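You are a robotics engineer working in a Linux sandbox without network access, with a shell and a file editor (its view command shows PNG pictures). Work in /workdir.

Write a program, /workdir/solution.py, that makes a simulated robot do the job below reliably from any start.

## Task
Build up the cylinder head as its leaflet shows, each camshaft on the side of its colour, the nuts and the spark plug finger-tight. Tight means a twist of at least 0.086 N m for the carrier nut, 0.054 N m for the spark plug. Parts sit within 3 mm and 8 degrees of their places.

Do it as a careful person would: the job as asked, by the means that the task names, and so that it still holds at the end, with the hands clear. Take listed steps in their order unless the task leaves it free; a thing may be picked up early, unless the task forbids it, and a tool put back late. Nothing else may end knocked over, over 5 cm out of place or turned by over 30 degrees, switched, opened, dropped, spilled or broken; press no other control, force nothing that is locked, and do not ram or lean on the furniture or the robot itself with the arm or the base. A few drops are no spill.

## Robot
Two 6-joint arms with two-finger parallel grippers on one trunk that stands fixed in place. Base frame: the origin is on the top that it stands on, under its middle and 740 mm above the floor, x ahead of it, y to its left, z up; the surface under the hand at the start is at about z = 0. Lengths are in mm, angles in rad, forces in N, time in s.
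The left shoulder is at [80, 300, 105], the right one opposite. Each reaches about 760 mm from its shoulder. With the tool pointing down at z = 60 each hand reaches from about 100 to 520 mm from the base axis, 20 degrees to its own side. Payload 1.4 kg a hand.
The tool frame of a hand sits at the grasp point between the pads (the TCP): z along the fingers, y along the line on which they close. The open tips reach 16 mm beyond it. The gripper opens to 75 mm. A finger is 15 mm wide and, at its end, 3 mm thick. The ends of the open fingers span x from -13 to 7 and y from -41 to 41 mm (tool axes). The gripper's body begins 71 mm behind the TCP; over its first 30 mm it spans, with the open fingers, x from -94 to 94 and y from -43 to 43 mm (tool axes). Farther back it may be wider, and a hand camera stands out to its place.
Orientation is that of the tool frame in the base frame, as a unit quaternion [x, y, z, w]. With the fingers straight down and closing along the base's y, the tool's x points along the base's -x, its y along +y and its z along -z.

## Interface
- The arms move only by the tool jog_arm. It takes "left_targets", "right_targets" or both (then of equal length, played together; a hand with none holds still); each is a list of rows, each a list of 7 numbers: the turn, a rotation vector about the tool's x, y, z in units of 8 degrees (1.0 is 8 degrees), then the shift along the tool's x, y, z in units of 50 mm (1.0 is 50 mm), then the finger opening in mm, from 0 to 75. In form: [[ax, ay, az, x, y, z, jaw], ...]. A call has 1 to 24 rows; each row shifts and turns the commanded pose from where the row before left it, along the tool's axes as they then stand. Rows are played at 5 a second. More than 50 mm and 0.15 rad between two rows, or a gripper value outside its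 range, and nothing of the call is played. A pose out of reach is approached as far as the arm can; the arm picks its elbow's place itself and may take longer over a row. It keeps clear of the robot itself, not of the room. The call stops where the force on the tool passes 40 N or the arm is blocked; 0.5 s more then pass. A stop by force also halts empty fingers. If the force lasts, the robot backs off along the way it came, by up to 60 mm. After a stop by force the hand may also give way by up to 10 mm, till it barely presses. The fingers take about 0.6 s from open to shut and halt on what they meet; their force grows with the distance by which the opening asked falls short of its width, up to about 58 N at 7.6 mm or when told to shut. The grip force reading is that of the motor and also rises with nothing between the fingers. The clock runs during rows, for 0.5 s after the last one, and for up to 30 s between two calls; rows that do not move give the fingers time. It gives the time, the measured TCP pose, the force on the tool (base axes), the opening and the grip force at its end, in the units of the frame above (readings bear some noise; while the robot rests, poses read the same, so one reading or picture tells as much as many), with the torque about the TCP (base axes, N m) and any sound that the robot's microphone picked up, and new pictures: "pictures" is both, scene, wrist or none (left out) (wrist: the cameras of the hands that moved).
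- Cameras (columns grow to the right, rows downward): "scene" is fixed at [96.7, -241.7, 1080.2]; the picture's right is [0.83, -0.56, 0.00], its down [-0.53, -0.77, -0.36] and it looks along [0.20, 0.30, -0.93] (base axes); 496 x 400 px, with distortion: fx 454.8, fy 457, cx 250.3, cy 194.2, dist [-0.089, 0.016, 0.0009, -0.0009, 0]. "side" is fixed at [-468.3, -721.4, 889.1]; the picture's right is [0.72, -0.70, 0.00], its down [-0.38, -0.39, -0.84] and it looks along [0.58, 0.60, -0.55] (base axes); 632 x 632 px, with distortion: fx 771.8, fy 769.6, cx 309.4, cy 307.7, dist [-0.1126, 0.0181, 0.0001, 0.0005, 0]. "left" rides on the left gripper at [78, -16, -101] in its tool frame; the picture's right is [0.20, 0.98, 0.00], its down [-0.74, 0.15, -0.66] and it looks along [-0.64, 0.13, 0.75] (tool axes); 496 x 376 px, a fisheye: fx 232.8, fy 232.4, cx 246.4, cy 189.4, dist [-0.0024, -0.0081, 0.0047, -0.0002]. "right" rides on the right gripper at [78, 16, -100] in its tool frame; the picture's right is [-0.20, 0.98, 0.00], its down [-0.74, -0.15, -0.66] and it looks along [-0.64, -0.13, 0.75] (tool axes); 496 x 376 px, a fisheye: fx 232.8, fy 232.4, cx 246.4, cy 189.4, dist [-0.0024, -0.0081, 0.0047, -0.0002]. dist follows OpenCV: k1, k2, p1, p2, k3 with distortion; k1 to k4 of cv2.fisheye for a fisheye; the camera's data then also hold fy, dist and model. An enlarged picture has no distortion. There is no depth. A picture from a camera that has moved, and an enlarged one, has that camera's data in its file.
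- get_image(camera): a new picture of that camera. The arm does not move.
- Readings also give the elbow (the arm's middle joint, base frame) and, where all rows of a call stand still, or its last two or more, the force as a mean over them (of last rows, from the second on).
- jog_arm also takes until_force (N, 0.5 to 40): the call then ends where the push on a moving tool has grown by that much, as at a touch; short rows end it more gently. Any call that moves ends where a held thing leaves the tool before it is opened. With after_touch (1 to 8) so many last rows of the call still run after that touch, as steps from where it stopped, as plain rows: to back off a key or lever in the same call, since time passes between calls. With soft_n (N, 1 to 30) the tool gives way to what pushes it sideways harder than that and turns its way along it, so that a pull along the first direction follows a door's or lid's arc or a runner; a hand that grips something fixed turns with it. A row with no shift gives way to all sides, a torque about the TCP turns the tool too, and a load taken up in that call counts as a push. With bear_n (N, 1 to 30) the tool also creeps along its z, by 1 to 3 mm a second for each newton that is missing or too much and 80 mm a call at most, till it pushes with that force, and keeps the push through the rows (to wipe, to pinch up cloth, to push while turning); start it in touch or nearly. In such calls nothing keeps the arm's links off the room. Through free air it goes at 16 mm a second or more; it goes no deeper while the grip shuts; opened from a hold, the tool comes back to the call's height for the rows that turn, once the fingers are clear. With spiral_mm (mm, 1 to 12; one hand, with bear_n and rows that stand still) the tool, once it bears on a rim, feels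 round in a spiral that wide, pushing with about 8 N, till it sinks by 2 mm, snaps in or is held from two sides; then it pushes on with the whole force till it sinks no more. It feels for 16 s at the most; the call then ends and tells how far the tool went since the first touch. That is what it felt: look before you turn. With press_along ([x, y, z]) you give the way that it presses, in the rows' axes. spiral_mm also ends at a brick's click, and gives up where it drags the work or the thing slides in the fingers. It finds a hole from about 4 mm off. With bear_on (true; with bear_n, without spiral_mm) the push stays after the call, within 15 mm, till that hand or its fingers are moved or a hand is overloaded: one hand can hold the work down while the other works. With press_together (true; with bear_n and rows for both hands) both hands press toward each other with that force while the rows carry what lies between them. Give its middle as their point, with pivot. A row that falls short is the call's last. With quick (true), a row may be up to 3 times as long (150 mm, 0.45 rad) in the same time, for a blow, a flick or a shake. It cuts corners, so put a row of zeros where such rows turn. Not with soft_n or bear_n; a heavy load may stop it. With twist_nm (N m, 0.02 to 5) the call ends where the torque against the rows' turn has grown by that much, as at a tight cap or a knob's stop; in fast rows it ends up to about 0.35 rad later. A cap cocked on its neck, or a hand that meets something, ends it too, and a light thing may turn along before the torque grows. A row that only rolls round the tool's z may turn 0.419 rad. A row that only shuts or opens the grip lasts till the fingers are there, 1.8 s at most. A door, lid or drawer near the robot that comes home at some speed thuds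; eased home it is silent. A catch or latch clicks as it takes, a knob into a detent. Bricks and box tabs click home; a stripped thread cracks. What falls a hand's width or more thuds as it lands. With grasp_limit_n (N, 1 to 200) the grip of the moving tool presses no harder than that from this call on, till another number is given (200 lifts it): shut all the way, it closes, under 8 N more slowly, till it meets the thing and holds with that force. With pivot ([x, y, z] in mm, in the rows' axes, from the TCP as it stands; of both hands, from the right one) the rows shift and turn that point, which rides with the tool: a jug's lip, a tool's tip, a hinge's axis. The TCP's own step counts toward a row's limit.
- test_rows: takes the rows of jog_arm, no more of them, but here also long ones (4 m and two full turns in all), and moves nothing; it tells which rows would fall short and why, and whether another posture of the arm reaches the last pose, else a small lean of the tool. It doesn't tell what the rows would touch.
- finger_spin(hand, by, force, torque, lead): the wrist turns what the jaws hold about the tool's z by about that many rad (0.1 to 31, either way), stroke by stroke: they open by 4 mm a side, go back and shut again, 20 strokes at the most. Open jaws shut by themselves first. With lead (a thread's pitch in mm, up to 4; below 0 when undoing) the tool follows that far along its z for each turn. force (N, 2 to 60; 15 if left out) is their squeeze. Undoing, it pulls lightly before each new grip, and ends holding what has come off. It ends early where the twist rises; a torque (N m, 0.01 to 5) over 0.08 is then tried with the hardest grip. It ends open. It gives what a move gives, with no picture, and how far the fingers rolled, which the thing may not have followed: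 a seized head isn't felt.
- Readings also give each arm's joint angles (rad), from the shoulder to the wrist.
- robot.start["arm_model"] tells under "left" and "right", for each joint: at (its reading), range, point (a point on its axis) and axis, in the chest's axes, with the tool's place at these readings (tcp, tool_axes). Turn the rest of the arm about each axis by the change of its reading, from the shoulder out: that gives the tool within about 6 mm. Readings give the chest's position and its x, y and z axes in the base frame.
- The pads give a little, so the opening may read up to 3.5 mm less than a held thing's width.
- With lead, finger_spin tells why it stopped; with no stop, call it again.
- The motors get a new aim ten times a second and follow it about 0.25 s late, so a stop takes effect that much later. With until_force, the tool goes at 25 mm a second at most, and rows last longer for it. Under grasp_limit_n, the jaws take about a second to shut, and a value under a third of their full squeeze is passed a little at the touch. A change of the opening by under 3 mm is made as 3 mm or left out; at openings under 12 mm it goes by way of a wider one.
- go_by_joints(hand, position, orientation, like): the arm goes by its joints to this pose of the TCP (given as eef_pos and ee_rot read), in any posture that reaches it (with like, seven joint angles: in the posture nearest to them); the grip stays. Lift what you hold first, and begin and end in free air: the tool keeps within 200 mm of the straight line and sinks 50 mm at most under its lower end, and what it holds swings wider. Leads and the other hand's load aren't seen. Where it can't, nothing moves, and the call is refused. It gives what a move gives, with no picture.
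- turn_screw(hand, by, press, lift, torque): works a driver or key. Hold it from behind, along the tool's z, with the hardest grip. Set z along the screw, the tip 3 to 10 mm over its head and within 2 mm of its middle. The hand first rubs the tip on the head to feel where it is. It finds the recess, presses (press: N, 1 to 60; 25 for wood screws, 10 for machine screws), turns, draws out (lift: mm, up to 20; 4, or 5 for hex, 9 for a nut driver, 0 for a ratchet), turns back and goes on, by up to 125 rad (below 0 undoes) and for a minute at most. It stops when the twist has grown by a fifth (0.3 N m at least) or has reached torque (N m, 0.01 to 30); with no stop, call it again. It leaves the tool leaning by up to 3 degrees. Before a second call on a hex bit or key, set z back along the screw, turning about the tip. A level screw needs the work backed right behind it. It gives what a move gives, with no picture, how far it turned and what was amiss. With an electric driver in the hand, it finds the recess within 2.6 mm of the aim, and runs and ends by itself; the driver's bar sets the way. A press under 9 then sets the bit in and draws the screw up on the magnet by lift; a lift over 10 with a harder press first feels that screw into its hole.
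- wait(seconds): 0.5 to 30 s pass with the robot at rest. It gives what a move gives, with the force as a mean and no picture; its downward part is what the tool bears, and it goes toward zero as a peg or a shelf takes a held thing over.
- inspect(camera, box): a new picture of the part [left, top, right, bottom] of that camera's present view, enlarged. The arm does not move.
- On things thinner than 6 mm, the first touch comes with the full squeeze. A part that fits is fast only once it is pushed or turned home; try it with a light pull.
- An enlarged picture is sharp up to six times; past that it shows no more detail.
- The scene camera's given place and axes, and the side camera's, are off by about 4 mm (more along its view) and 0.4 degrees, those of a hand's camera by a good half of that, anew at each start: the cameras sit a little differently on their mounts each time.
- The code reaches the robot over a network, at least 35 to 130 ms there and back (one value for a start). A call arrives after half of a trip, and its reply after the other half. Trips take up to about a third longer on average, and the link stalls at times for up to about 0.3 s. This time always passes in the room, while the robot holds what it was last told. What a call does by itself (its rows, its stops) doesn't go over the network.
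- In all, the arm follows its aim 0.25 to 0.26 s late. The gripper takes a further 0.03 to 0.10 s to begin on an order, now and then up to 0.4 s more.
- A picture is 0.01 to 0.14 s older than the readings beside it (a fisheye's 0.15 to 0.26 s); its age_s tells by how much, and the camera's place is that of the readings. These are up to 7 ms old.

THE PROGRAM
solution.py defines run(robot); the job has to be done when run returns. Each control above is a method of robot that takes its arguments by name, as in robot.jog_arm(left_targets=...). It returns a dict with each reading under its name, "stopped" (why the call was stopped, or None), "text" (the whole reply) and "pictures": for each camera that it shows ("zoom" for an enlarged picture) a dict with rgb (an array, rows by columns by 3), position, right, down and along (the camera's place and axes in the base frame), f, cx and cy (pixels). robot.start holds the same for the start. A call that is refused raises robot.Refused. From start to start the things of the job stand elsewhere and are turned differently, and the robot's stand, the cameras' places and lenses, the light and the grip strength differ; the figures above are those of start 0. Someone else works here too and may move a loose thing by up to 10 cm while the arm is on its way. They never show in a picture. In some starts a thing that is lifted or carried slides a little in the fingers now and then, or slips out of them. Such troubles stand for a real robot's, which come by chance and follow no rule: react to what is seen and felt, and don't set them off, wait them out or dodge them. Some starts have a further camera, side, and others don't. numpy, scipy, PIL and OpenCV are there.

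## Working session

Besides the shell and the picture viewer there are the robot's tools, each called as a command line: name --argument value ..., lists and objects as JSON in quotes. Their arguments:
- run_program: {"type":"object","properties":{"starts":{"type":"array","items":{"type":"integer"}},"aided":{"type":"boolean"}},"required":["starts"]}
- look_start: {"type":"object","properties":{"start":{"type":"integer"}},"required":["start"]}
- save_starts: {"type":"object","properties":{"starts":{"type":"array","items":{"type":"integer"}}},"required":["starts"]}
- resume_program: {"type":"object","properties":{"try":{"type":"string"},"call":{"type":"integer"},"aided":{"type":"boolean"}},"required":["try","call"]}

Start 0 reads:
clock: 0.0
left_eef_pos: [398.2, 291.8, 115.8]
left_ee_rot: [-0.004, 1.0, -0.011, -0.001]
left_ft_force: [0.9, -0.2, 0.4]
left_moment: [0.01, 0.02, 0.03]
left_finger_gap: 75.0
left_grip_force: 0.0
left_joint angles: [0.01, 0.433, 0.0, 1.333, 1.377, 1.548, 0.019]
left_elbow: [191.0, 299.0, 345.0]
right_eef_pos: [401.1, -292.1, 122.3]
right_ee_rot: [0.005, 1.0, 0.009, -0.002]
right_ft_force: [0.3, 1.2, -1.0]
right_moment: [0.02, -0.05, -0.01]
right_finger_gap: 75.0
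right_grip_force: 0.1
right_joint angles: [0.012, 0.447, 0.0, 1.286, 1.41, 1.553, 0.019]
right_elbow: [194.0, -297.9, 343.0]
chest position: [0.0, -0.1, 105.1]
chest axes: [[1.0, 0.0, 0.0], [0.0, 1.0, 0.0], [0.0, 0.0, 1.0]]
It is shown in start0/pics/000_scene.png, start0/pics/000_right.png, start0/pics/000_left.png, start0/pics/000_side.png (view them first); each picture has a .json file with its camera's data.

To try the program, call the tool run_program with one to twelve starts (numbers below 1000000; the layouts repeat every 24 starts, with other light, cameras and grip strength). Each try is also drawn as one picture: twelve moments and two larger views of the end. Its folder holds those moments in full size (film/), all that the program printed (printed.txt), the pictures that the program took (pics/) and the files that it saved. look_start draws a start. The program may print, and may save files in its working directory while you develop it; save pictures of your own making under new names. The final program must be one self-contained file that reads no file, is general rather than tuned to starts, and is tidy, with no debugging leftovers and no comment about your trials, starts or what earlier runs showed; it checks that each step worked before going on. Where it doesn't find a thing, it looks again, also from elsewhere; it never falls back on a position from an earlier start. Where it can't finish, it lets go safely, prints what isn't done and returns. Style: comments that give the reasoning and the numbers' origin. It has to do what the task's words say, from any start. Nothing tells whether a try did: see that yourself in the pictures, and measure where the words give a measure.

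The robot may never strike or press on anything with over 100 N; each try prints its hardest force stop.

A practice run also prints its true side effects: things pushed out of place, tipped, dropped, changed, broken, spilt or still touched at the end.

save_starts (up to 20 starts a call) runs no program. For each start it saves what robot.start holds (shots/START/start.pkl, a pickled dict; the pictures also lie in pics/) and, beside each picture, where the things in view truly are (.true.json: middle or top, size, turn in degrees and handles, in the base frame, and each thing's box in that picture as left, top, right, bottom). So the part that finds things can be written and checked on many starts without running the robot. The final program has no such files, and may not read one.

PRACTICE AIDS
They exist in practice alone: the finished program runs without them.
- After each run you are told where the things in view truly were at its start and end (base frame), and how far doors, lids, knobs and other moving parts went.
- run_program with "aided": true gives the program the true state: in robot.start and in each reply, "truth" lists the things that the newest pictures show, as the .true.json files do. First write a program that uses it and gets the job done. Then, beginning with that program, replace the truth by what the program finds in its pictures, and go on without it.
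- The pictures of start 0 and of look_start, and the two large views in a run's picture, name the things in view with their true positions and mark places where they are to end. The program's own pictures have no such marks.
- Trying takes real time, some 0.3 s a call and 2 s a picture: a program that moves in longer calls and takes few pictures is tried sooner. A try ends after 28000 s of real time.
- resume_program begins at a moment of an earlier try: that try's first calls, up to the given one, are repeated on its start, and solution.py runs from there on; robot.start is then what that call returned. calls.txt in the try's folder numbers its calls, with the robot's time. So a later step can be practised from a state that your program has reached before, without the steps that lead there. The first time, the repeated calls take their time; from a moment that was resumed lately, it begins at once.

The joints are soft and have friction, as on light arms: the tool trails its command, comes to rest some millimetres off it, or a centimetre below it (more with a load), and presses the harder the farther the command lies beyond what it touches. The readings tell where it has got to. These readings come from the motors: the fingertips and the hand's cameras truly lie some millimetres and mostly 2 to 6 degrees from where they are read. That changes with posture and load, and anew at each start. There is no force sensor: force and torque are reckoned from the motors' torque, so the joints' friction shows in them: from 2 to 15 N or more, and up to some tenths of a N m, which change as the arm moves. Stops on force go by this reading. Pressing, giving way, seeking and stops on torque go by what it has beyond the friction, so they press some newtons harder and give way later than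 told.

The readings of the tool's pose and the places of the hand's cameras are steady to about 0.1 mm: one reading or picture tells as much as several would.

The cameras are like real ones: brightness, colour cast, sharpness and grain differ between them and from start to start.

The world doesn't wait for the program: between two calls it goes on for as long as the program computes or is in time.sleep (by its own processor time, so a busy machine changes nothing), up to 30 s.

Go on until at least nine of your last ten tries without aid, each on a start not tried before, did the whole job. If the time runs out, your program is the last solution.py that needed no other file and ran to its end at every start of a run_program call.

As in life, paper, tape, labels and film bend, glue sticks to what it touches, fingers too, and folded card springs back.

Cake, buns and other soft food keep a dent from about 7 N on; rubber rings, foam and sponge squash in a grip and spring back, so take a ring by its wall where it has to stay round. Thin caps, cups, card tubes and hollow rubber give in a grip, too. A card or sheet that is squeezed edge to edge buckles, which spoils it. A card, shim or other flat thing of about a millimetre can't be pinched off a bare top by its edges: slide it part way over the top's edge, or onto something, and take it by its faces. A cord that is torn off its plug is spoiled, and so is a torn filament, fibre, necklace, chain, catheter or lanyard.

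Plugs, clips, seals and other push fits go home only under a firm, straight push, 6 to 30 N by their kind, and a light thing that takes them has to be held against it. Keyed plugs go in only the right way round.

```bash
cd /workdir; ls -laR . | head -50; nproc; free -g; python3 -V; pip list 2>/dev/null | head -50
```

```text
.:
total 16
drwxr-xr-x  4 agent agent 4096 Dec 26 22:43 .
drwxr-xr-x 22 root  root  4096 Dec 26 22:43 ..
drwxr-xr-x  2 agent agent 4096 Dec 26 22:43 pics
drwxr-xr-x  3 agent agent 4096 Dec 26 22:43 start0

./pics:
total 8
drwxr-xr-x 2 agent agent 4096 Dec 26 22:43 .
drwxr-xr-x 4 agent agent 4096 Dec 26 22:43 ..

./start0:
total 12
drwxr-xr-x 3 agent agent 4096 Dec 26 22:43 .
drwxr-xr-x 4 agent agent 4096 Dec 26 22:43 ..
drwxr-xr-x 2 agent agent 4096 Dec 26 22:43 pics

./start0/pics:
total 1452
drwxr-xr-x 2 agent agent   4096 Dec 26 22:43 .
drwxr-xr-x 3 agent agent   4096 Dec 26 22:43 ..
-rw-r--r-- 1 agent agent    273 Jan  1  1970 000_left.json
-rw-r--r-- 1 agent agent 290474 Jan  1  1970 000_left.png
-rw-r--r-- 1 agent agent    275 Jan  1  1970 000_right.json
-rw-r--r-- 1 agent agent 260554 Jan  1  1970 000_right.png
-rw-r--r-- 1 agent agent    273 Jan  1  1970 000_scene.json
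-rw-r--r-- 1 agent agent 305236 Jan  1  1970 000_scene.png
-rw-r--r-- 1 agent agent    274 Jan  1  1970 000_side.json
-rw-r--r-- 1 agent agent 599247 Jan  1  1970 000_side.png
2
               total        used        free      shared  buff/cache   available
Mem:               3           0           3           0           0           3
Swap:              0           0           0
Python 3.13.15
```

View /workdir/start0/pics/000_scene.png

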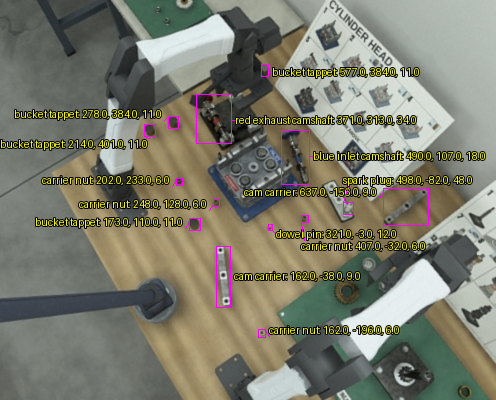

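View /workdir/start0/pics/000_right.png

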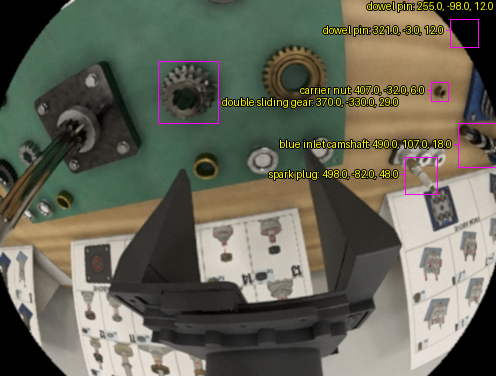

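View /workdir/start0/pics/000_left.png

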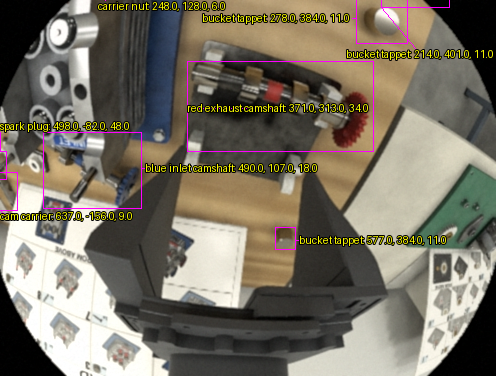

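View /workdir/start0/pics/000_side.png

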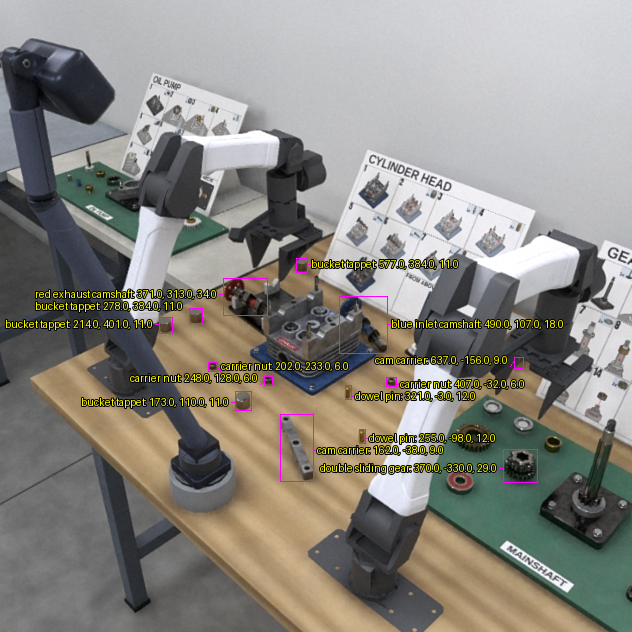

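save_starts --starts '[0,1,2,3,4,5,6,7,8,9,10,11]'

```text
shots/0: start.pkl, pics/000_scene.true.json, pics/000_right.true.json, pics/000_left.true.json, pics/000_side.true.json
shots/1: start.pkl, pics/000_scene.true.json, pics/000_right.true.json, pics/000_left.true.json, pics/000_side.true.json
shots/2: start.pkl, pics/000_scene.true.json, pics/000_right.true.json, pics/000_left.true.json, pics/000_side.true.json
shots/3: start.pkl, pics/000_scene.true.json, pics/000_right.true.json, pics/000_left.true.json, pics/000_side.true.json
shots/4: start.pkl, pics/000_scene.true.json, pics/000_right.true.json, pics/000_left.true.json, pics/000_side.true.json
shots/5: start.pkl, pics/000_scene.true.json, pics/000_right.true.json, pics/000_left.true.json, pics/000_side.true.json
shots/6: start.pkl, pics/000_scene.true.json, pics/000_right.true.json, pics/000_left.true.json, pics/000_side.true.json
shots/7: start.pkl, pics/000_scene.true.json, pics/000_right.true.json, pics/000_left.true.json, pics/000_side.true.json
shots/8: start.pkl, pics/000_scene.true.json, pics/000_right.true.json, pics/000_left.true.json, pics/000_side.true.json
shots/9: start.pkl, pics/000_scene.true.json, pics/000_right.true.json, pics/000_left.true.json, pics/000_side.true.json
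shots/10: start.pkl, pics/000_scene.true.json, pics/000_right.true.json, pics/000_left.true.json, pics/000_side.true.json
shots/11: start.pkl, pics/000_scene.true.json, pics/000_right.true.json, pics/000_left.true.json, pics/000_side.true.json
```

```bash
cd /workdir; cat start0/pics/*.json; python3 -c "
import numpy, scipy, PIL, cv2
print(numpy.__version__, scipy.__version__, PIL.__version__, cv2.__version__)"; python3 -c "import torch" ; python3 -c "import matplotlib"; python3 -c "import sklearn"; python3 -c "import numba"; which gcc g++ cc
```

```text
{"position": [320.8, 277.0, 216.1], "right": [-0.2132, 0.9768, -0.021], "down": [0.7371, 0.1749, 0.6527], "along": [0.6412, 0.1237, -0.7573], "f": 232.8, "cx": 246.4, "cy": 189.4, "fy": 232.4, "dist": [-0.0024, -0.0081, 0.0047, -0.0002], "model": "fisheye", "age_s": 0.212}{"position": [322.8, -277.3, 223.5], "right": [0.2098, 0.9776, 0.0181], "down": [0.7382, -0.1705, 0.6527], "along": [0.6412, -0.1237, -0.7574], "f": 232.8, "cx": 246.4, "cy": 189.4, "fy": 232.4, "dist": [-0.0024, -0.0081, 0.0047, -0.0002], "model": "fisheye", "age_s": 0.205}{"position": [96.7, -241.7, 1080.2], "right": [0.8253, -0.5647, 0.0], "down": [-0.5267, -0.7699, -0.3603], "along": [0.2035, 0.2974, -0.9328], "f": 454.8, "cx": 250.3, "cy": 194.2, "fy": 457.0, "dist": [-0.089, 0.016, 0.0009, -0.0009, 0], "model": "radial", "age_s": 0.089}{"position": [-468.3, -721.4, 889.1], "right": [0.7187, -0.6953, 0.0], "down": [-0.3793, -0.392, -0.8381], "along": [0.5828, 0.6023, -0.5455], "f": 771.8, "cx": 309.4, "cy": 307.7, "fy": 769.6, "dist": [-0.1126, 0.0181, 0.0001, 0.0005, 0], "model": "radial", "age_s": 0.094}2.3.5 1.16.1 12.3.0 4.12.0Traceback (most recent call last):
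  File "<string>", line 1, in <module>
    import torch
ModuleNotFoundError: No module named 'torch'
Traceback (most recent call last):
  File "<string>", line 1, in <module>
    import matplotlib
ModuleNotFoundError: No module named 'matplotlib'
Traceback (most recent call last):
  File "<string>", line 1, in <module>
    import sklearn
ModuleNotFoundError: No module named 'sklearn'
Traceback (most recent call last):
  File "<string>", line 1, in <module>
    import numba
ModuleNotFoundError: No module named 'numba'
which: no gcc in (/usr/local/sbin:/usr/local/bin:/usr/sbin:/usr/bin:/sbin:/bin)
which: no g++ in (/usr/local/sbin:/usr/local/bin:/usr/sbin:/usr/bin:/sbin:/bin)
which: no cc in (/usr/local/sbin:/usr/local/bin:/usr/sbin:/usr/bin:/sbin:/bin)
```

save_starts --starts '[12,13,14,15,16,17,18,19,20,21,22,23]'

```text
shots/12: start.pkl, pics/000_scene.true.json, pics/000_right.true.json, pics/000_left.true.json, pics/000_side.true.json
shots/13: start.pkl, pics/000_scene.true.json, pics/000_right.true.json, pics/000_left.true.json, pics/000_side.true.json
shots/14: start.pkl, pics/000_scene.true.json, pics/000_right.true.json, pics/000_left.true.json, pics/000_side.true.json
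shots/15: start.pkl, pics/000_scene.true.json, pics/000_right.true.json, pics/000_left.true.json, pics/000_side.true.json
shots/16: start.pkl, pics/000_scene.true.json, pics/000_right.true.json, pics/000_left.true.json, pics/000_side.true.json
shots/17: start.pkl, pics/000_scene.true.json, pics/000_right.true.json, pics/000_left.true.json, pics/000_side.true.json
shots/18: start.pkl, pics/000_scene.true.json, pics/000_right.true.json, pics/000_left.true.json, pics/000_side.true.json
shots/19: start.pkl, pics/000_scene.true.json, pics/000_right.true.json, pics/000_left.true.json, pics/000_side.true.json
shots/20: start.pkl, pics/000_scene.true.json, pics/000_right.true.json, pics/000_left.true.json, pics/000_side.true.json
shots/21: start.pkl, pics/000_scene.true.json, pics/000_right.true.json, pics/000_left.true.json, pics/000_side.true.json
shots/22: start.pkl, pics/000_scene.true.json, pics/000_right.true.json, pics/000_left.true.json, pics/000_side.true.json
shots/23: start.pkl, pics/000_scene.true.json, pics/000_right.true.json, pics/000_left.true.json, pics/000_side.true.json
```

```bash
cd /workdir; ls -la shots/0 shots/0/pics; cat shots/0/pics/000_scene.true.json; echo; python3 -c "
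import pickle
d=pickle.load(open('shots/0/start.pkl','rb'))
for k,v in d.items():
    if k=='pictures':
        for c,p in v.items(): print(c,{a:(b if a!='rgb' else b.shape) for a,b in p.items()})
    else: print(k,':',v)
"
```

```text
shots/0:
total 2864
drwxr-xr-x  3 agent agent    4096 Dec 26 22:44 .
drwxr-xr-x 26 agent agent    4096 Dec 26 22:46 ..
drwxr-xr-x  2 agent agent    4096 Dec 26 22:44 pics
-rw-r--r--  1 agent agent 2917897 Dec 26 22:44 start.pkl

shots/0/pics:
total 1444
drwxr-xr-x 2 agent agent   4096 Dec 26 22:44 .
drwxr-xr-x 3 agent agent   4096 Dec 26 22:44 ..
-rw-r--r-- 1 agent agent    273 Jan  1  1970 000_left.json
-rw-r--r-- 1 agent agent 283862 Jan  1  1970 000_left.png
-rw-r--r-- 1 agent agent   2476 Jan  1  1970 000_left.true.json
-rw-r--r-- 1 agent agent    275 Jan  1  1970 000_right.json
-rw-r--r-- 1 agent agent 257491 Jan  1  1970 000_right.png
-rw-r--r-- 1 agent agent   2425 Jan  1  1970 000_right.true.json
-rw-r--r-- 1 agent agent    273 Jan  1  1970 000_scene.json
-rw-r--r-- 1 agent agent 291065 Jan  1  1970 000_scene.png
-rw-r--r-- 1 agent agent   2658 Jan  1  1970 000_scene.true.json
-rw-r--r-- 1 agent agent    274 Jan  1  1970 000_side.json
-rw-r--r-- 1 agent agent 596675 Jan  1  1970 000_side.png
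-rw-r--r-- 1 agent agent   2661 Jan  1  1970 000_side.true.json
{"time_s": 0.0, "things": [{"name": "blue inlet camshaft", "centre": [490.0, 107.0, 18.0], "size": [144.0, 51.0, 51.0], "yaw": -109.0, "tilt": 7, "foot_top_z": [-16.0, 52.0], "box": [281, 130, 309, 184]}, {"name": "red exhaust camshaft", "centre": [371.0, 313.0, 34.0], "size": [144.0, 51.0, 51.0], "yaw": -95.0, "tilt": 0, "foot_top_z": [9.0, 60.0], "box": [196, 94, 231, 143]}, {"name": "bucket tappet", "centre": [577.0, 384.0, 11.0], "size": [26.0, 26.0, 22.0], "yaw": 123.0, "tilt": 0, "foot_top_z": [0.0, 22.0], "box": [261, 64, 268, 76]}, {"name": "bucket tappet", "centre": [173.0, 110.0, 11.0], "size": [26.0, 26.0, 22.0], "yaw": 6.0, "tilt": 0, "foot_top_z": [0.0, 22.0], "box": [189, 218, 200, 230]}, {"name": "bucket tappet", "centre": [214.0, 401.0, 11.0], "size": [26.0, 26.0, 22.0], "yaw": 178.0, "tilt": 0, "foot_top_z": [0.0, 22.0], "box": [144, 124, 155, 136]}, {"name": "bucket tappet", "centre": [278.0, 384.0, 11.0], "size": [26.0, 26.0, 22.0], "yaw": -106.0, "tilt": 0, "foot_top_z": [0.0, 22.0], "box": [168, 116, 178, 128]}, {"name": "dowel pin", "centre": [321.0, -3.0, 12.0], "size": [10.0, 10.0, 24.0], "yaw": -107.0, "tilt": 0, "foot_top_z": [0.0, 24.0], "box": [268, 224, 272, 230]}, {"name": "cam carrier", "centre": [637.0, -156.0, 9.0], "size": [18.0, 139.0, 18.0], "yaw": -88.0, "tilt": 0, "foot_top_z": [0.0, 18.0], "box": [383, 188, 428, 225]}, {"name": "dowel pin", "centre": [255.0, -98.0, 12.0], "size": [10.0, 10.0, 24.0], "yaw": -17.0, "tilt": 0, "foot_top_z": [0.0, 24.0]}, {"name": "cam carrier", "centre": [162.0, -38.0, 9.0], "size": [18.0, 139.0, 18.0], "yaw": -27.0, "tilt": 0, "foot_top_z": [0.0, 18.0], "box": [216, 246, 230, 307]}, {"name": "carrier nut", "centre": [162.0, -196.0, 6.0],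 "size": [16.0, 16.0, 11.0], "yaw": -83.0, "tilt": 0, "foot_top_z": [0.0, 11.0], "box": [258, 329, 265, 337]}, {"name": "carrier nut", "centre": [248.0, 128.0, 6.0], "size": [16.0, 16.0, 11.0], "yaw": -142.0, "tilt": 0, "foot_top_z": [0.0, 11.0], "box": [213, 199, 219, 206]}, {"name": "carrier nut", "centre": [407.0, -32.0, 6.0], "size": [16.0, 16.0, 11.0], "yaw": -116.0, "tilt": 0, "foot_top_z": [0.0, 11.0], "box": [301, 215, 308, 222]}, {"name": "carrier nut", "centre": [202.0, 233.0, 6.0], "size": [16.0, 16.0, 11.0], "yaw": 136.0, "tilt": 0, "foot_top_z": [0.0, 11.0], "box": [176, 178, 182, 185]}, {"name": "spark plug", "centre": [498.0, -82.0, 48.0], "size": [18.0, 16.0, 73.0], "yaw": -101.0, "tilt": 0, "foot_top_z": [11.0, 84.0], "box": [343, 202, 353, 214]}, {"name": "double sliding gear", "centre": [370.0, -330.0, 29.0], "size": [50.0, 50.0, 34.0], "yaw": -90.0, "tilt": 0, "foot_top_z": [12.0, 46.0]}]}
stopped : None
text : clock: 0.0
left_eef_pos: [398.2, 291.8, 115.8]
left_ee_rot: [-0.004, 1.0, -0.011, -0.001]
left_ft_force: [0.9, -0.2, 0.4]
left_moment: [0.01, 0.02, 0.03]
left_finger_gap: 75.0
left_grip_force: 0.0
left_joint angles: [0.01, 0.433, 0.0, 1.333, 1.377, 1.548, 0.019]
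left_elbow: [191.0, 299.0, 345.0]
right_eef_pos: [401.1, -292.1, 122.3]
right_ee_rot: [0.005, 1.0, 0.009, -0.002]
right_ft_force: [0.3, 1.2, -1.0]
right_moment: [0.02, -0.05, -0.01]
right_finger_gap: 75.0
right_grip_force: 0.1
right_joint angles: [0.012, 0.447, 0.0, 1.286, 1.41, 1.553, 0.019]
right_elbow: [194.0, -297.9, 343.0]
chest position: [0.0, -0.1, 105.1]
chest axes: [[1.0, 0.0, 0.0], [0.0, 1.0, 0.0], [0.0, 0.0, 1.0]]
clock : 0.0
left_eef_pos : [398.2, 291.8, 115.8]
left_ee_rot : [-0.004, 1.0, -0.011, -0.001]
left_ft_force : [0.9, -0.2, 0.4]
left_moment : [0.01, 0.02, 0.03]
left_finger_gap : 75.0
left_grip_force : 0.0
left_joint angles : [0.01, 0.433, 0.0, 1.333, 1.377, 1.548, 0.019]
left_elbow : [191.0, 299.0, 345.0]
right_eef_pos : [401.1, -292.1, 122.3]
right_ee_rot : [0.005, 1.0, 0.009, -0.002]
right_ft_force : [0.3, 1.2, -1.0]
right_moment : [0.02, -0.05, -0.01]
right_finger_gap : 75.0
right_grip_force : 0.1
right_joint angles : [0.012, 0.447, 0.0, 1.286, 1.41, 1.553, 0.019]
right_elbow : [194.0, -297.9, 343.0]
chest position : [0.0, -0.1, 105.1]
chest axes : [[1.0, 0.0, 0.0], [0.0, 1.0, 0.0], [0.0, 0.0, 1.0]]
scene {'position': array([  96.7, -241.7, 1080.2]), 'right': array([ 0.8253, -0.5647,  0.    ]), 'down': array([-0.5267, -0.7699, -0.3603]), 'along': array([ 0.2035,  0.2974, -0.9328]), 'f': 454.8, 'cx': 250.3, 'cy': 194.2, 'fy': 457.0, 'dist': array([-0.089 ,  0.016 ,  0.0009, -0.0009,  0.    ]), 'model': 'radial', 'age_s': 0.089, 'rgb': (400, 496, 3)}
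right {'position': array([ 322.8, -277.3,  223.5]), 'right': array([0.2098, 0.9776, 0.0181]), 'down': array([ 0.7382, -0.1705,  0.6527]), 'along': array([ 0.6412, -0.1237, -0.7574]), 'f': 232.8, 'cx': 246.4, 'cy': 189.4, 'fy': 232.4, 'dist': array([-0.0024, -0.0081,  0.0047, -0.0002]), 'model': 'fisheye', 'age_s': 0.205, 'rgb': (376, 496, 3)}
left {'position': array([320.8, 277. , 216.1]), 'right': array([-0.2132,  0.9768, -0.021 ]), 'down': array([0.7371, 0.1749, 0.6527]), 'along': array([ 0.6412,  0.1237, -0.7573]), 'f': 232.8, 'cx': 246.4, 'cy': 189.4, 'fy': 232.4, 'dist': array([-0.0024, -0.0081,  0.0047, -0.0002]), 'model': 'fisheye', 'age_s': 0.212, 'rgb': (376, 496, 3)}
side {'position': array([-468.3, -721.4,  889.1]), 'right': array([ 0.7187, -0.6953,  0.    ]), 'down': array([-0.3793, -0.392 , -0.8381]), 'along': array([ 0.5828,  0.6023, -0.5455]), 'f': 771.8, 'cx': 309.4, 'cy': 307.7, 'fy': 769.6, 'dist': array([-1.126e-01,  1.810e-02,  1.000e-04,  5.000e-04,  0.000e+00]), 'model': 'radial', 'age_s': 0.094, 'rgb': (632, 632, 3)}
arm_model : {'left': {'at': [0.01047, 0.43249, 0.0, 1.33378, 1.37689, 1.54846, 0.01937], 'range': [[-2.58309, 3.01942], [-1.53589, 2.05949], [0.0, 0.0], [0.03491, 3.05433], [-1.53589, 1.53589], [0.03491, 3.10669], [-2.05949, 2.05949]], 'point': [[60.0, 300.0, -40.9], [80.0, 299.8, 0.0], [80.0, 299.8, 0.0], [190.6, 298.6, 239.7], [442.6, 296.0, 251.0], [482.0, 295.6, 177.0], [442.4, 295.2, 141.7]], 'axis': [[0.0, 0.0, -1.0], [0.0104, 0.9999, 0.0], [0.0, 0.0, 0.0], [0.0104, 0.9999, 0.0], [0.0104, 0.9999, 0.0], [0.9999, -0.0104, -0.0016], [0.0018, 0.0222, 0.9998]], 'slides': [False, False, False, False, False, False, False], 'tcp': [398.2, 291.9, 10.8], 'tool_axes': [[-1.0, -0.009, 0.002], [-0.009, 0.9997, -0.0222], [-0.0018, -0.0222, -0.9998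]]}, 'right': {'at': [0.01169, 0.44733, 0.0, 1.28683, 1.40988, 1.55282, 0.01972], 'range': [[-2.58309, 3.01942], [-1.53589, 2.05949], [0.0, 0.0], [0.03491, 3.05433], [-1.53589, 1.53589], [0.03491, 3.10669], [-2.05949, 2.05949]], 'point': [[60.0, -300.0, -40.9], [80.0, -299.7, 0.0], [80.0, -299.7, 0.0], [194.2, -298.4, 238.1], [445.7, -295.5, 257.4], [485.0, -295.0, 183.3], [445.4, -294.8, 148.1]], 'axis': [[0.0, 0.0, 1.0], [-0.0117, 0.9999, 0.0], [0.0, 0.0, 0.0], [-0.0117, 0.9999, 0.0], [-0.0117, 0.9999, 0.0], [-0.9999, -0.0117, 0.0023], [-0.0025, 0.0179, -0.9998]], 'slides': [False, False, False, False, False, False, False], 'tcp': [401.1, -292.1, 17.3], 'tool_axes': [[-1.0, 0.008, 0.0027], [0.0081, 0.9998, 0.0179], [-0.0025, 0.0179, -0.9998]]}}
```

```bash
cd /workdir; mkdir -p w; cat > w/mont.py <<'E'
import cv2, numpy as np, sys
def mont(ims, cols, scale=1.0, labels=None):
    ims=[cv2.resize(i,None,fx=scale,fy=scale,interpolation=cv2.INTER_CUBIC if scale>1 else cv2.INTER_AREA) if scale!=1 else i.copy() for i in ims]
    h=max(i.shape[0] for i in ims); w=max(i.shape[1] for i in ims)
    rows=(len(ims)+cols-1)//cols
    out=np.zeros((rows*h,cols*w,3),np.uint8)
    for k,i in enumerate(ims):
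        if i.ndim==2: i=cv2.cvtColor(i,cv2.COLOR_GRAY2BGR)
        if labels: cv2.putText(i,str(labels[k]),(3,16),0,0.5,(0,255,255),1)
        out[k//cols*h:k//cols*h+i.shape[0],k%cols*w:k%cols*w+i.shape[1]]=i
    return out
if __name__=='__main__':
    out=sys.argv[1]; cols=int(sys.argv[2]); sc=float(sys.argv[3]); fs=sys.argv[4:]
    cv2.imwrite(out,mont([cv2.imread(f) for f in fs],cols,sc,[f.split('/')[-1][:-4] for f in fs]))
E
python3 - <<'E'
import sys; sys.path.insert(0,'w')
from mont import *
for a in (0,12):
    cv2.imwrite(f'w/scenes{a}.png',mont([cv2.imread(f'shots/{s}/pics/000_scene.png') for s in range(a,a+12)],4,1,list(range(a,a+12))))
E
python3 - <<'E'
import json,glob
for s in range(24):
    th={}
    for f in glob.glob(f'/workdir/shots/{s}/pics/*.true.json'):
        for t in json.load(open(f))['things']:
            th[(t['name'],tuple(t['centre']))]=t
    c=json.load(open(f'/workdir/shots/{s}/pics/000_scene.json'))
    print(s,'cam',c['position'],c['f'])
    for k in sorted(th): 
        t=th[k]
        if s<4: print('   ',t['name'],t['centre'],t['size'],t['yaw'],t['tilt'],t['foot_top_z'], {a:b for a,b in t.items() if a not in ('name','centre','size','yaw','tilt','foot_top_z','box')})
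E
```

```text
0 cam [96.7, -241.7, 1080.2] 454.8
    blue inlet camshaft [490.0, 107.0, 18.0] [144.0, 51.0, 51.0] -109.0 7 [-16.0, 52.0] {}
    bucket tappet [173.0, 110.0, 11.0] [26.0, 26.0, 22.0] 6.0 0 [0.0, 22.0] {}
    bucket tappet [214.0, 401.0, 11.0] [26.0, 26.0, 22.0] 178.0 0 [0.0, 22.0] {}
    bucket tappet [278.0, 384.0, 11.0] [26.0, 26.0, 22.0] -106.0 0 [0.0, 22.0] {}
    bucket tappet [577.0, 384.0, 11.0] [26.0, 26.0, 22.0] 123.0 0 [0.0, 22.0] {}
    cam carrier [162.0, -38.0, 9.0] [18.0, 139.0, 18.0] -27.0 0 [0.0, 18.0] {}
    cam carrier [637.0, -156.0, 9.0] [18.0, 139.0, 18.0] -88.0 0 [0.0, 18.0] {}
    carrier nut [162.0, -196.0, 6.0] [16.0, 16.0, 11.0] -83.0 0 [0.0, 11.0] {}
    carrier nut [202.0, 233.0, 6.0] [16.0, 16.0, 11.0] 136.0 0 [0.0, 11.0] {}
    carrier nut [248.0, 128.0, 6.0] [16.0, 16.0, 11.0] -142.0 0 [0.0, 11.0] {}
    carrier nut [407.0, -32.0, 6.0] [16.0, 16.0, 11.0] -116.0 0 [0.0, 11.0] {}
    double sliding gear [370.0, -330.0, 29.0] [50.0, 50.0, 34.0] -90.0 0 [12.0, 46.0] {}
    dowel pin [255.0, -98.0, 12.0] [10.0, 10.0, 24.0] -17.0 0 [0.0, 24.0] {}
    dowel pin [321.0, -3.0, 12.0] [10.0, 10.0, 24.0] -107.0 0 [0.0, 24.0] {}
    red exhaust camshaft [371.0, 313.0, 34.0] [144.0, 51.0, 51.0] -95.0 0 [9.0, 60.0] {}
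    spark plug [498.0, -82.0, 48.0] [18.0, 16.0, 73.0] -101.0 0 [11.0, 84.0] {}
1 cam [107.8, -72.3, 1047.2] 400.9
    blue inlet camshaft [439.0, 273.0, 34.0] [144.0, 51.0, 51.0] -92.0 0 [9.0, 60.0] {}
    bucket tappet [158.0, 44.0, 11.0] [26.0, 26.0, 22.0] -123.0 0 [0.0, 22.0] {}
    bucket tappet [232.0, 30.0, 11.0] [26.0, 26.0, 22.0] 144.0 0 [0.0, 22.0] {}
    bucket tappet [388.0, 384.0, 11.0] [26.0, 26.0, 22.0] -6.0 0 [0.0, 22.0] {}
    bucket tappet [511.0, 327.0, 11.0] [26.0, 26.0, 22.0] 85.0 0 [0.0, 22.0] {}
    cam carrier [352.0, -60.0, 9.0] [18.0, 139.0, 18.0] -104.0 0 [0.0, 18.0] {}
    cam carrier [578.0, -214.0, 9.0] [18.0, 139.0, 18.0] -100.0 0 [0.0, 18.0] {}
    carrier nut [120.0, -155.0, 6.0] [16.0, 16.0, 11.0] -93.0 0 [0.0, 11.0] {}
    carrier nut [175.0, 250.0, 6.0] [16.0, 16.0, 11.0] -19.0 0 [0.0, 11.0] {}
    carrier nut [321.0, -202.0, 6.0] [16.0, 16.0, 11.0] 37.0 0 [0.0, 11.0] {}
    carrier nut [494.0, 11.0, 6.0] [16.0, 16.0, 11.0] 157.0 0 [0.0, 11.0] {}
    dowel pin [209.0, 75.0, 12.0] [10.0, 10.0, 24.0] -25.0 0 [0.0, 24.0] {}
    dowel pin [503.0, -171.0, 12.0] [10.0, 10.0, 24.0] -22.0 0 [0.0, 24.0] {}
    large golden gear [377.0, -285.0, 19.0] [59.0, 57.0, 14.0] -90.0 0 [12.0, 26.0] {}
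    red exhaust camshaft [355.0, 276.0, 34.0] [144.0, 51.0, 51.0] -92.0 0 [9.0, 60.0] {}
    spark plug [484.0, -130.0, 48.0] [18.0, 16.0, 73.0] -91.0 0 [11.0, 84.0] {}
2 cam [-129.0, 128.9, 1081.8] 421.7
    blue inlet camshaft [353.0, 529.0, 34.0] [144.0, 51.0, 51.0] -92.0 0 [9.0, 60.0] {}
    bucket tappet [158.0, 535.0, 11.0] [26.0, 26.0, 22.0] -59.0 0 [0.0, 22.0] {}
    bucket tappet [199.0, 478.0, 11.0] [26.0, 26.0, 22.0] -165.0 0 [0.0, 22.0] {}
    bucket tappet [435.0, 543.0, 11.0] [26.0, 26.0, 22.0] -24.0 0 [0.0, 22.0] {}
    bucket tappet [446.0, 319.0, 11.0] [26.0, 26.0, 22.0] 4.0 0 [0.0, 22.0] {}
    cam carrier [161.0, 372.0, 9.0] [18.0, 139.0, 18.0] 173.0 0 [0.0, 18.0] {}
    cam carrier [328.0, 233.0, 9.0] [18.0, 139.0, 18.0] -90.0 0 [0.0, 18.0] {}
    carrier nut [184.0, 95.0, 6.0] [16.0, 16.0, 11.0] -34.0 0 [0.0, 11.0] {}
    carrier nut [189.0, 236.0, 6.0] [16.0, 16.0, 11.0] -136.0 0 [0.0, 11.0] {}
    carrier nut [269.0, 156.0, 6.0] [16.0, 16.0, 11.0] -64.0 0 [0.0, 11.0] {}
    carrier nut [311.0, 95.0, 6.0] [16.0, 16.0, 11.0] 51.0 0 [0.0, 11.0] {}
    dowel pin [333.0, 407.0, 22.0] [10.0, 10.0, 24.0] -141.0 0 [10.0, 34.0] {}
    dowel pin [442.0, 205.0, 12.0] [10.0, 10.0, 24.0] -92.0 0 [0.0, 24.0] {}
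    gearbox mainshaft [315.0, -250.0, 104.0] [104.0, 104.0, 184.0] -90.0 0 [12.0, 196.0] {}
    red exhaust camshaft [269.0, 532.0, 34.0] [144.0, 51.0, 51.0] -92.0 0 [9.0, 60.0] {}
    spark plug [402.0, 88.0, 48.0] [18.0, 16.0, 73.0] -111.0 0 [11.0, 84.0] {}
3 cam [-50.5, -194.4, 1378.2] 497.8
    blue inlet camshaft [503.0, 256.0, 34.0] [144.0, 51.0, 51.0] -93.0 0 [9.0, 60.0] {}
    bucket tappet [124.0, 155.0, 11.0] [26.0, 26.0, 22.0] 88.0 0 [0.0, 22.0] {}
    bucket tappet [163.0, 31.0, 11.0] [26.0, 26.0, 22.0] -132.0 0 [0.0, 22.0] {}
    bucket tappet [203.0, 308.0, 11.0] [26.0, 26.0, 22.0] -31.0 0 [0.0, 22.0] {}
    bucket tappet [245.0, 180.0, 11.0] [26.0, 26.0, 22.0] 91.0 0 [0.0, 22.0] {}
    cam carrier [241.0, 29.0, 9.0] [18.0, 139.0, 18.0] 25.0 0 [0.0, 18.0] {}
    cam carrier [352.0, -124.0, 9.0] [18.0, 139.0, 18.0] 72.0 0 [0.0, 18.0] {}
    carrier nut [117.0, -109.0, 6.0] [16.0, 16.0, 11.0] 81.0 0 [0.0, 11.0] {}
    carrier nut [218.0, -120.0, 6.0] [16.0, 16.0, 11.0] 82.0 0 [0.0, 11.0] {}
    carrier nut [248.0, -170.0, 6.0] [16.0, 16.0, 11.0] 20.0 0 [0.0, 11.0] {}
    carrier nut [409.0, -41.0, 6.0] [16.0, 16.0, 11.0] 83.0 0 [0.0, 11.0] {}
    dowel pin [354.0, -58.0, 12.0] [10.0, 10.0, 24.0] -30.0 0 [0.0, 24.0] {}
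    dowel pin [379.0, -183.0, 12.0] [10.0, 10.0, 24.0] 134.0 0 [0.0, 24.0] {}
    large golden gear [377.0, -285.0, 19.0] [59.0, 57.0, 14.0] -90.0 0 [12.0, 26.0] {}
    red exhaust camshaft [420.0, 260.0, 34.0] [144.0, 51.0, 51.0] -93.0 0 [9.0, 60.0] {}
    spark plug [477.0, -133.0, 48.0] [18.0, 16.0, 73.0] -110.0 0 [11.0, 84.0] {}
4 cam [65.7, -75.5, 1101.4] 425.8
5 cam [-327.0, -592.5, 708.6] 417.7
6 cam [127.5, -9.6, 1017.8] 405.9
7 cam [89.2, 38.5, 1065.5] 434.4
8 cam [-198.5, -399.4, 902.7] 497.8
9 cam [-53.1, -58.7, 1023.1] 466.7
10 cam [-214.0, -373.4, 878.3] 497.8
11 cam [111.2, -214.1, 1043.3] 472.1
12 cam [-49.0, 124.3, 1150.8] 430.8
13 cam [-20.2, -1.6, 996.1] 446.7
14 cam [39.9, -48.2, 989.7] 492.7
15 cam [42.7, 234.8, 1091.3] 417.9
16 cam [-16.7, -77.8, 988.3] 412.6
17 cam [-64.1, 119.5, 1126.0] 420.8
18 cam [-179.8, -15.8, 1451.3] 497.8
19 cam [117.7, -132.0, 1043.2] 421.1
20 cam [-275.3, 208.3, 1429.9] 497.8
21 cam [17.3, -49.8, 998.4] 440.8
22 cam [256.9, -27.8, 1047.1] 424.5
23 cam [85.3, -25.7, 1007.6] 489.4
```

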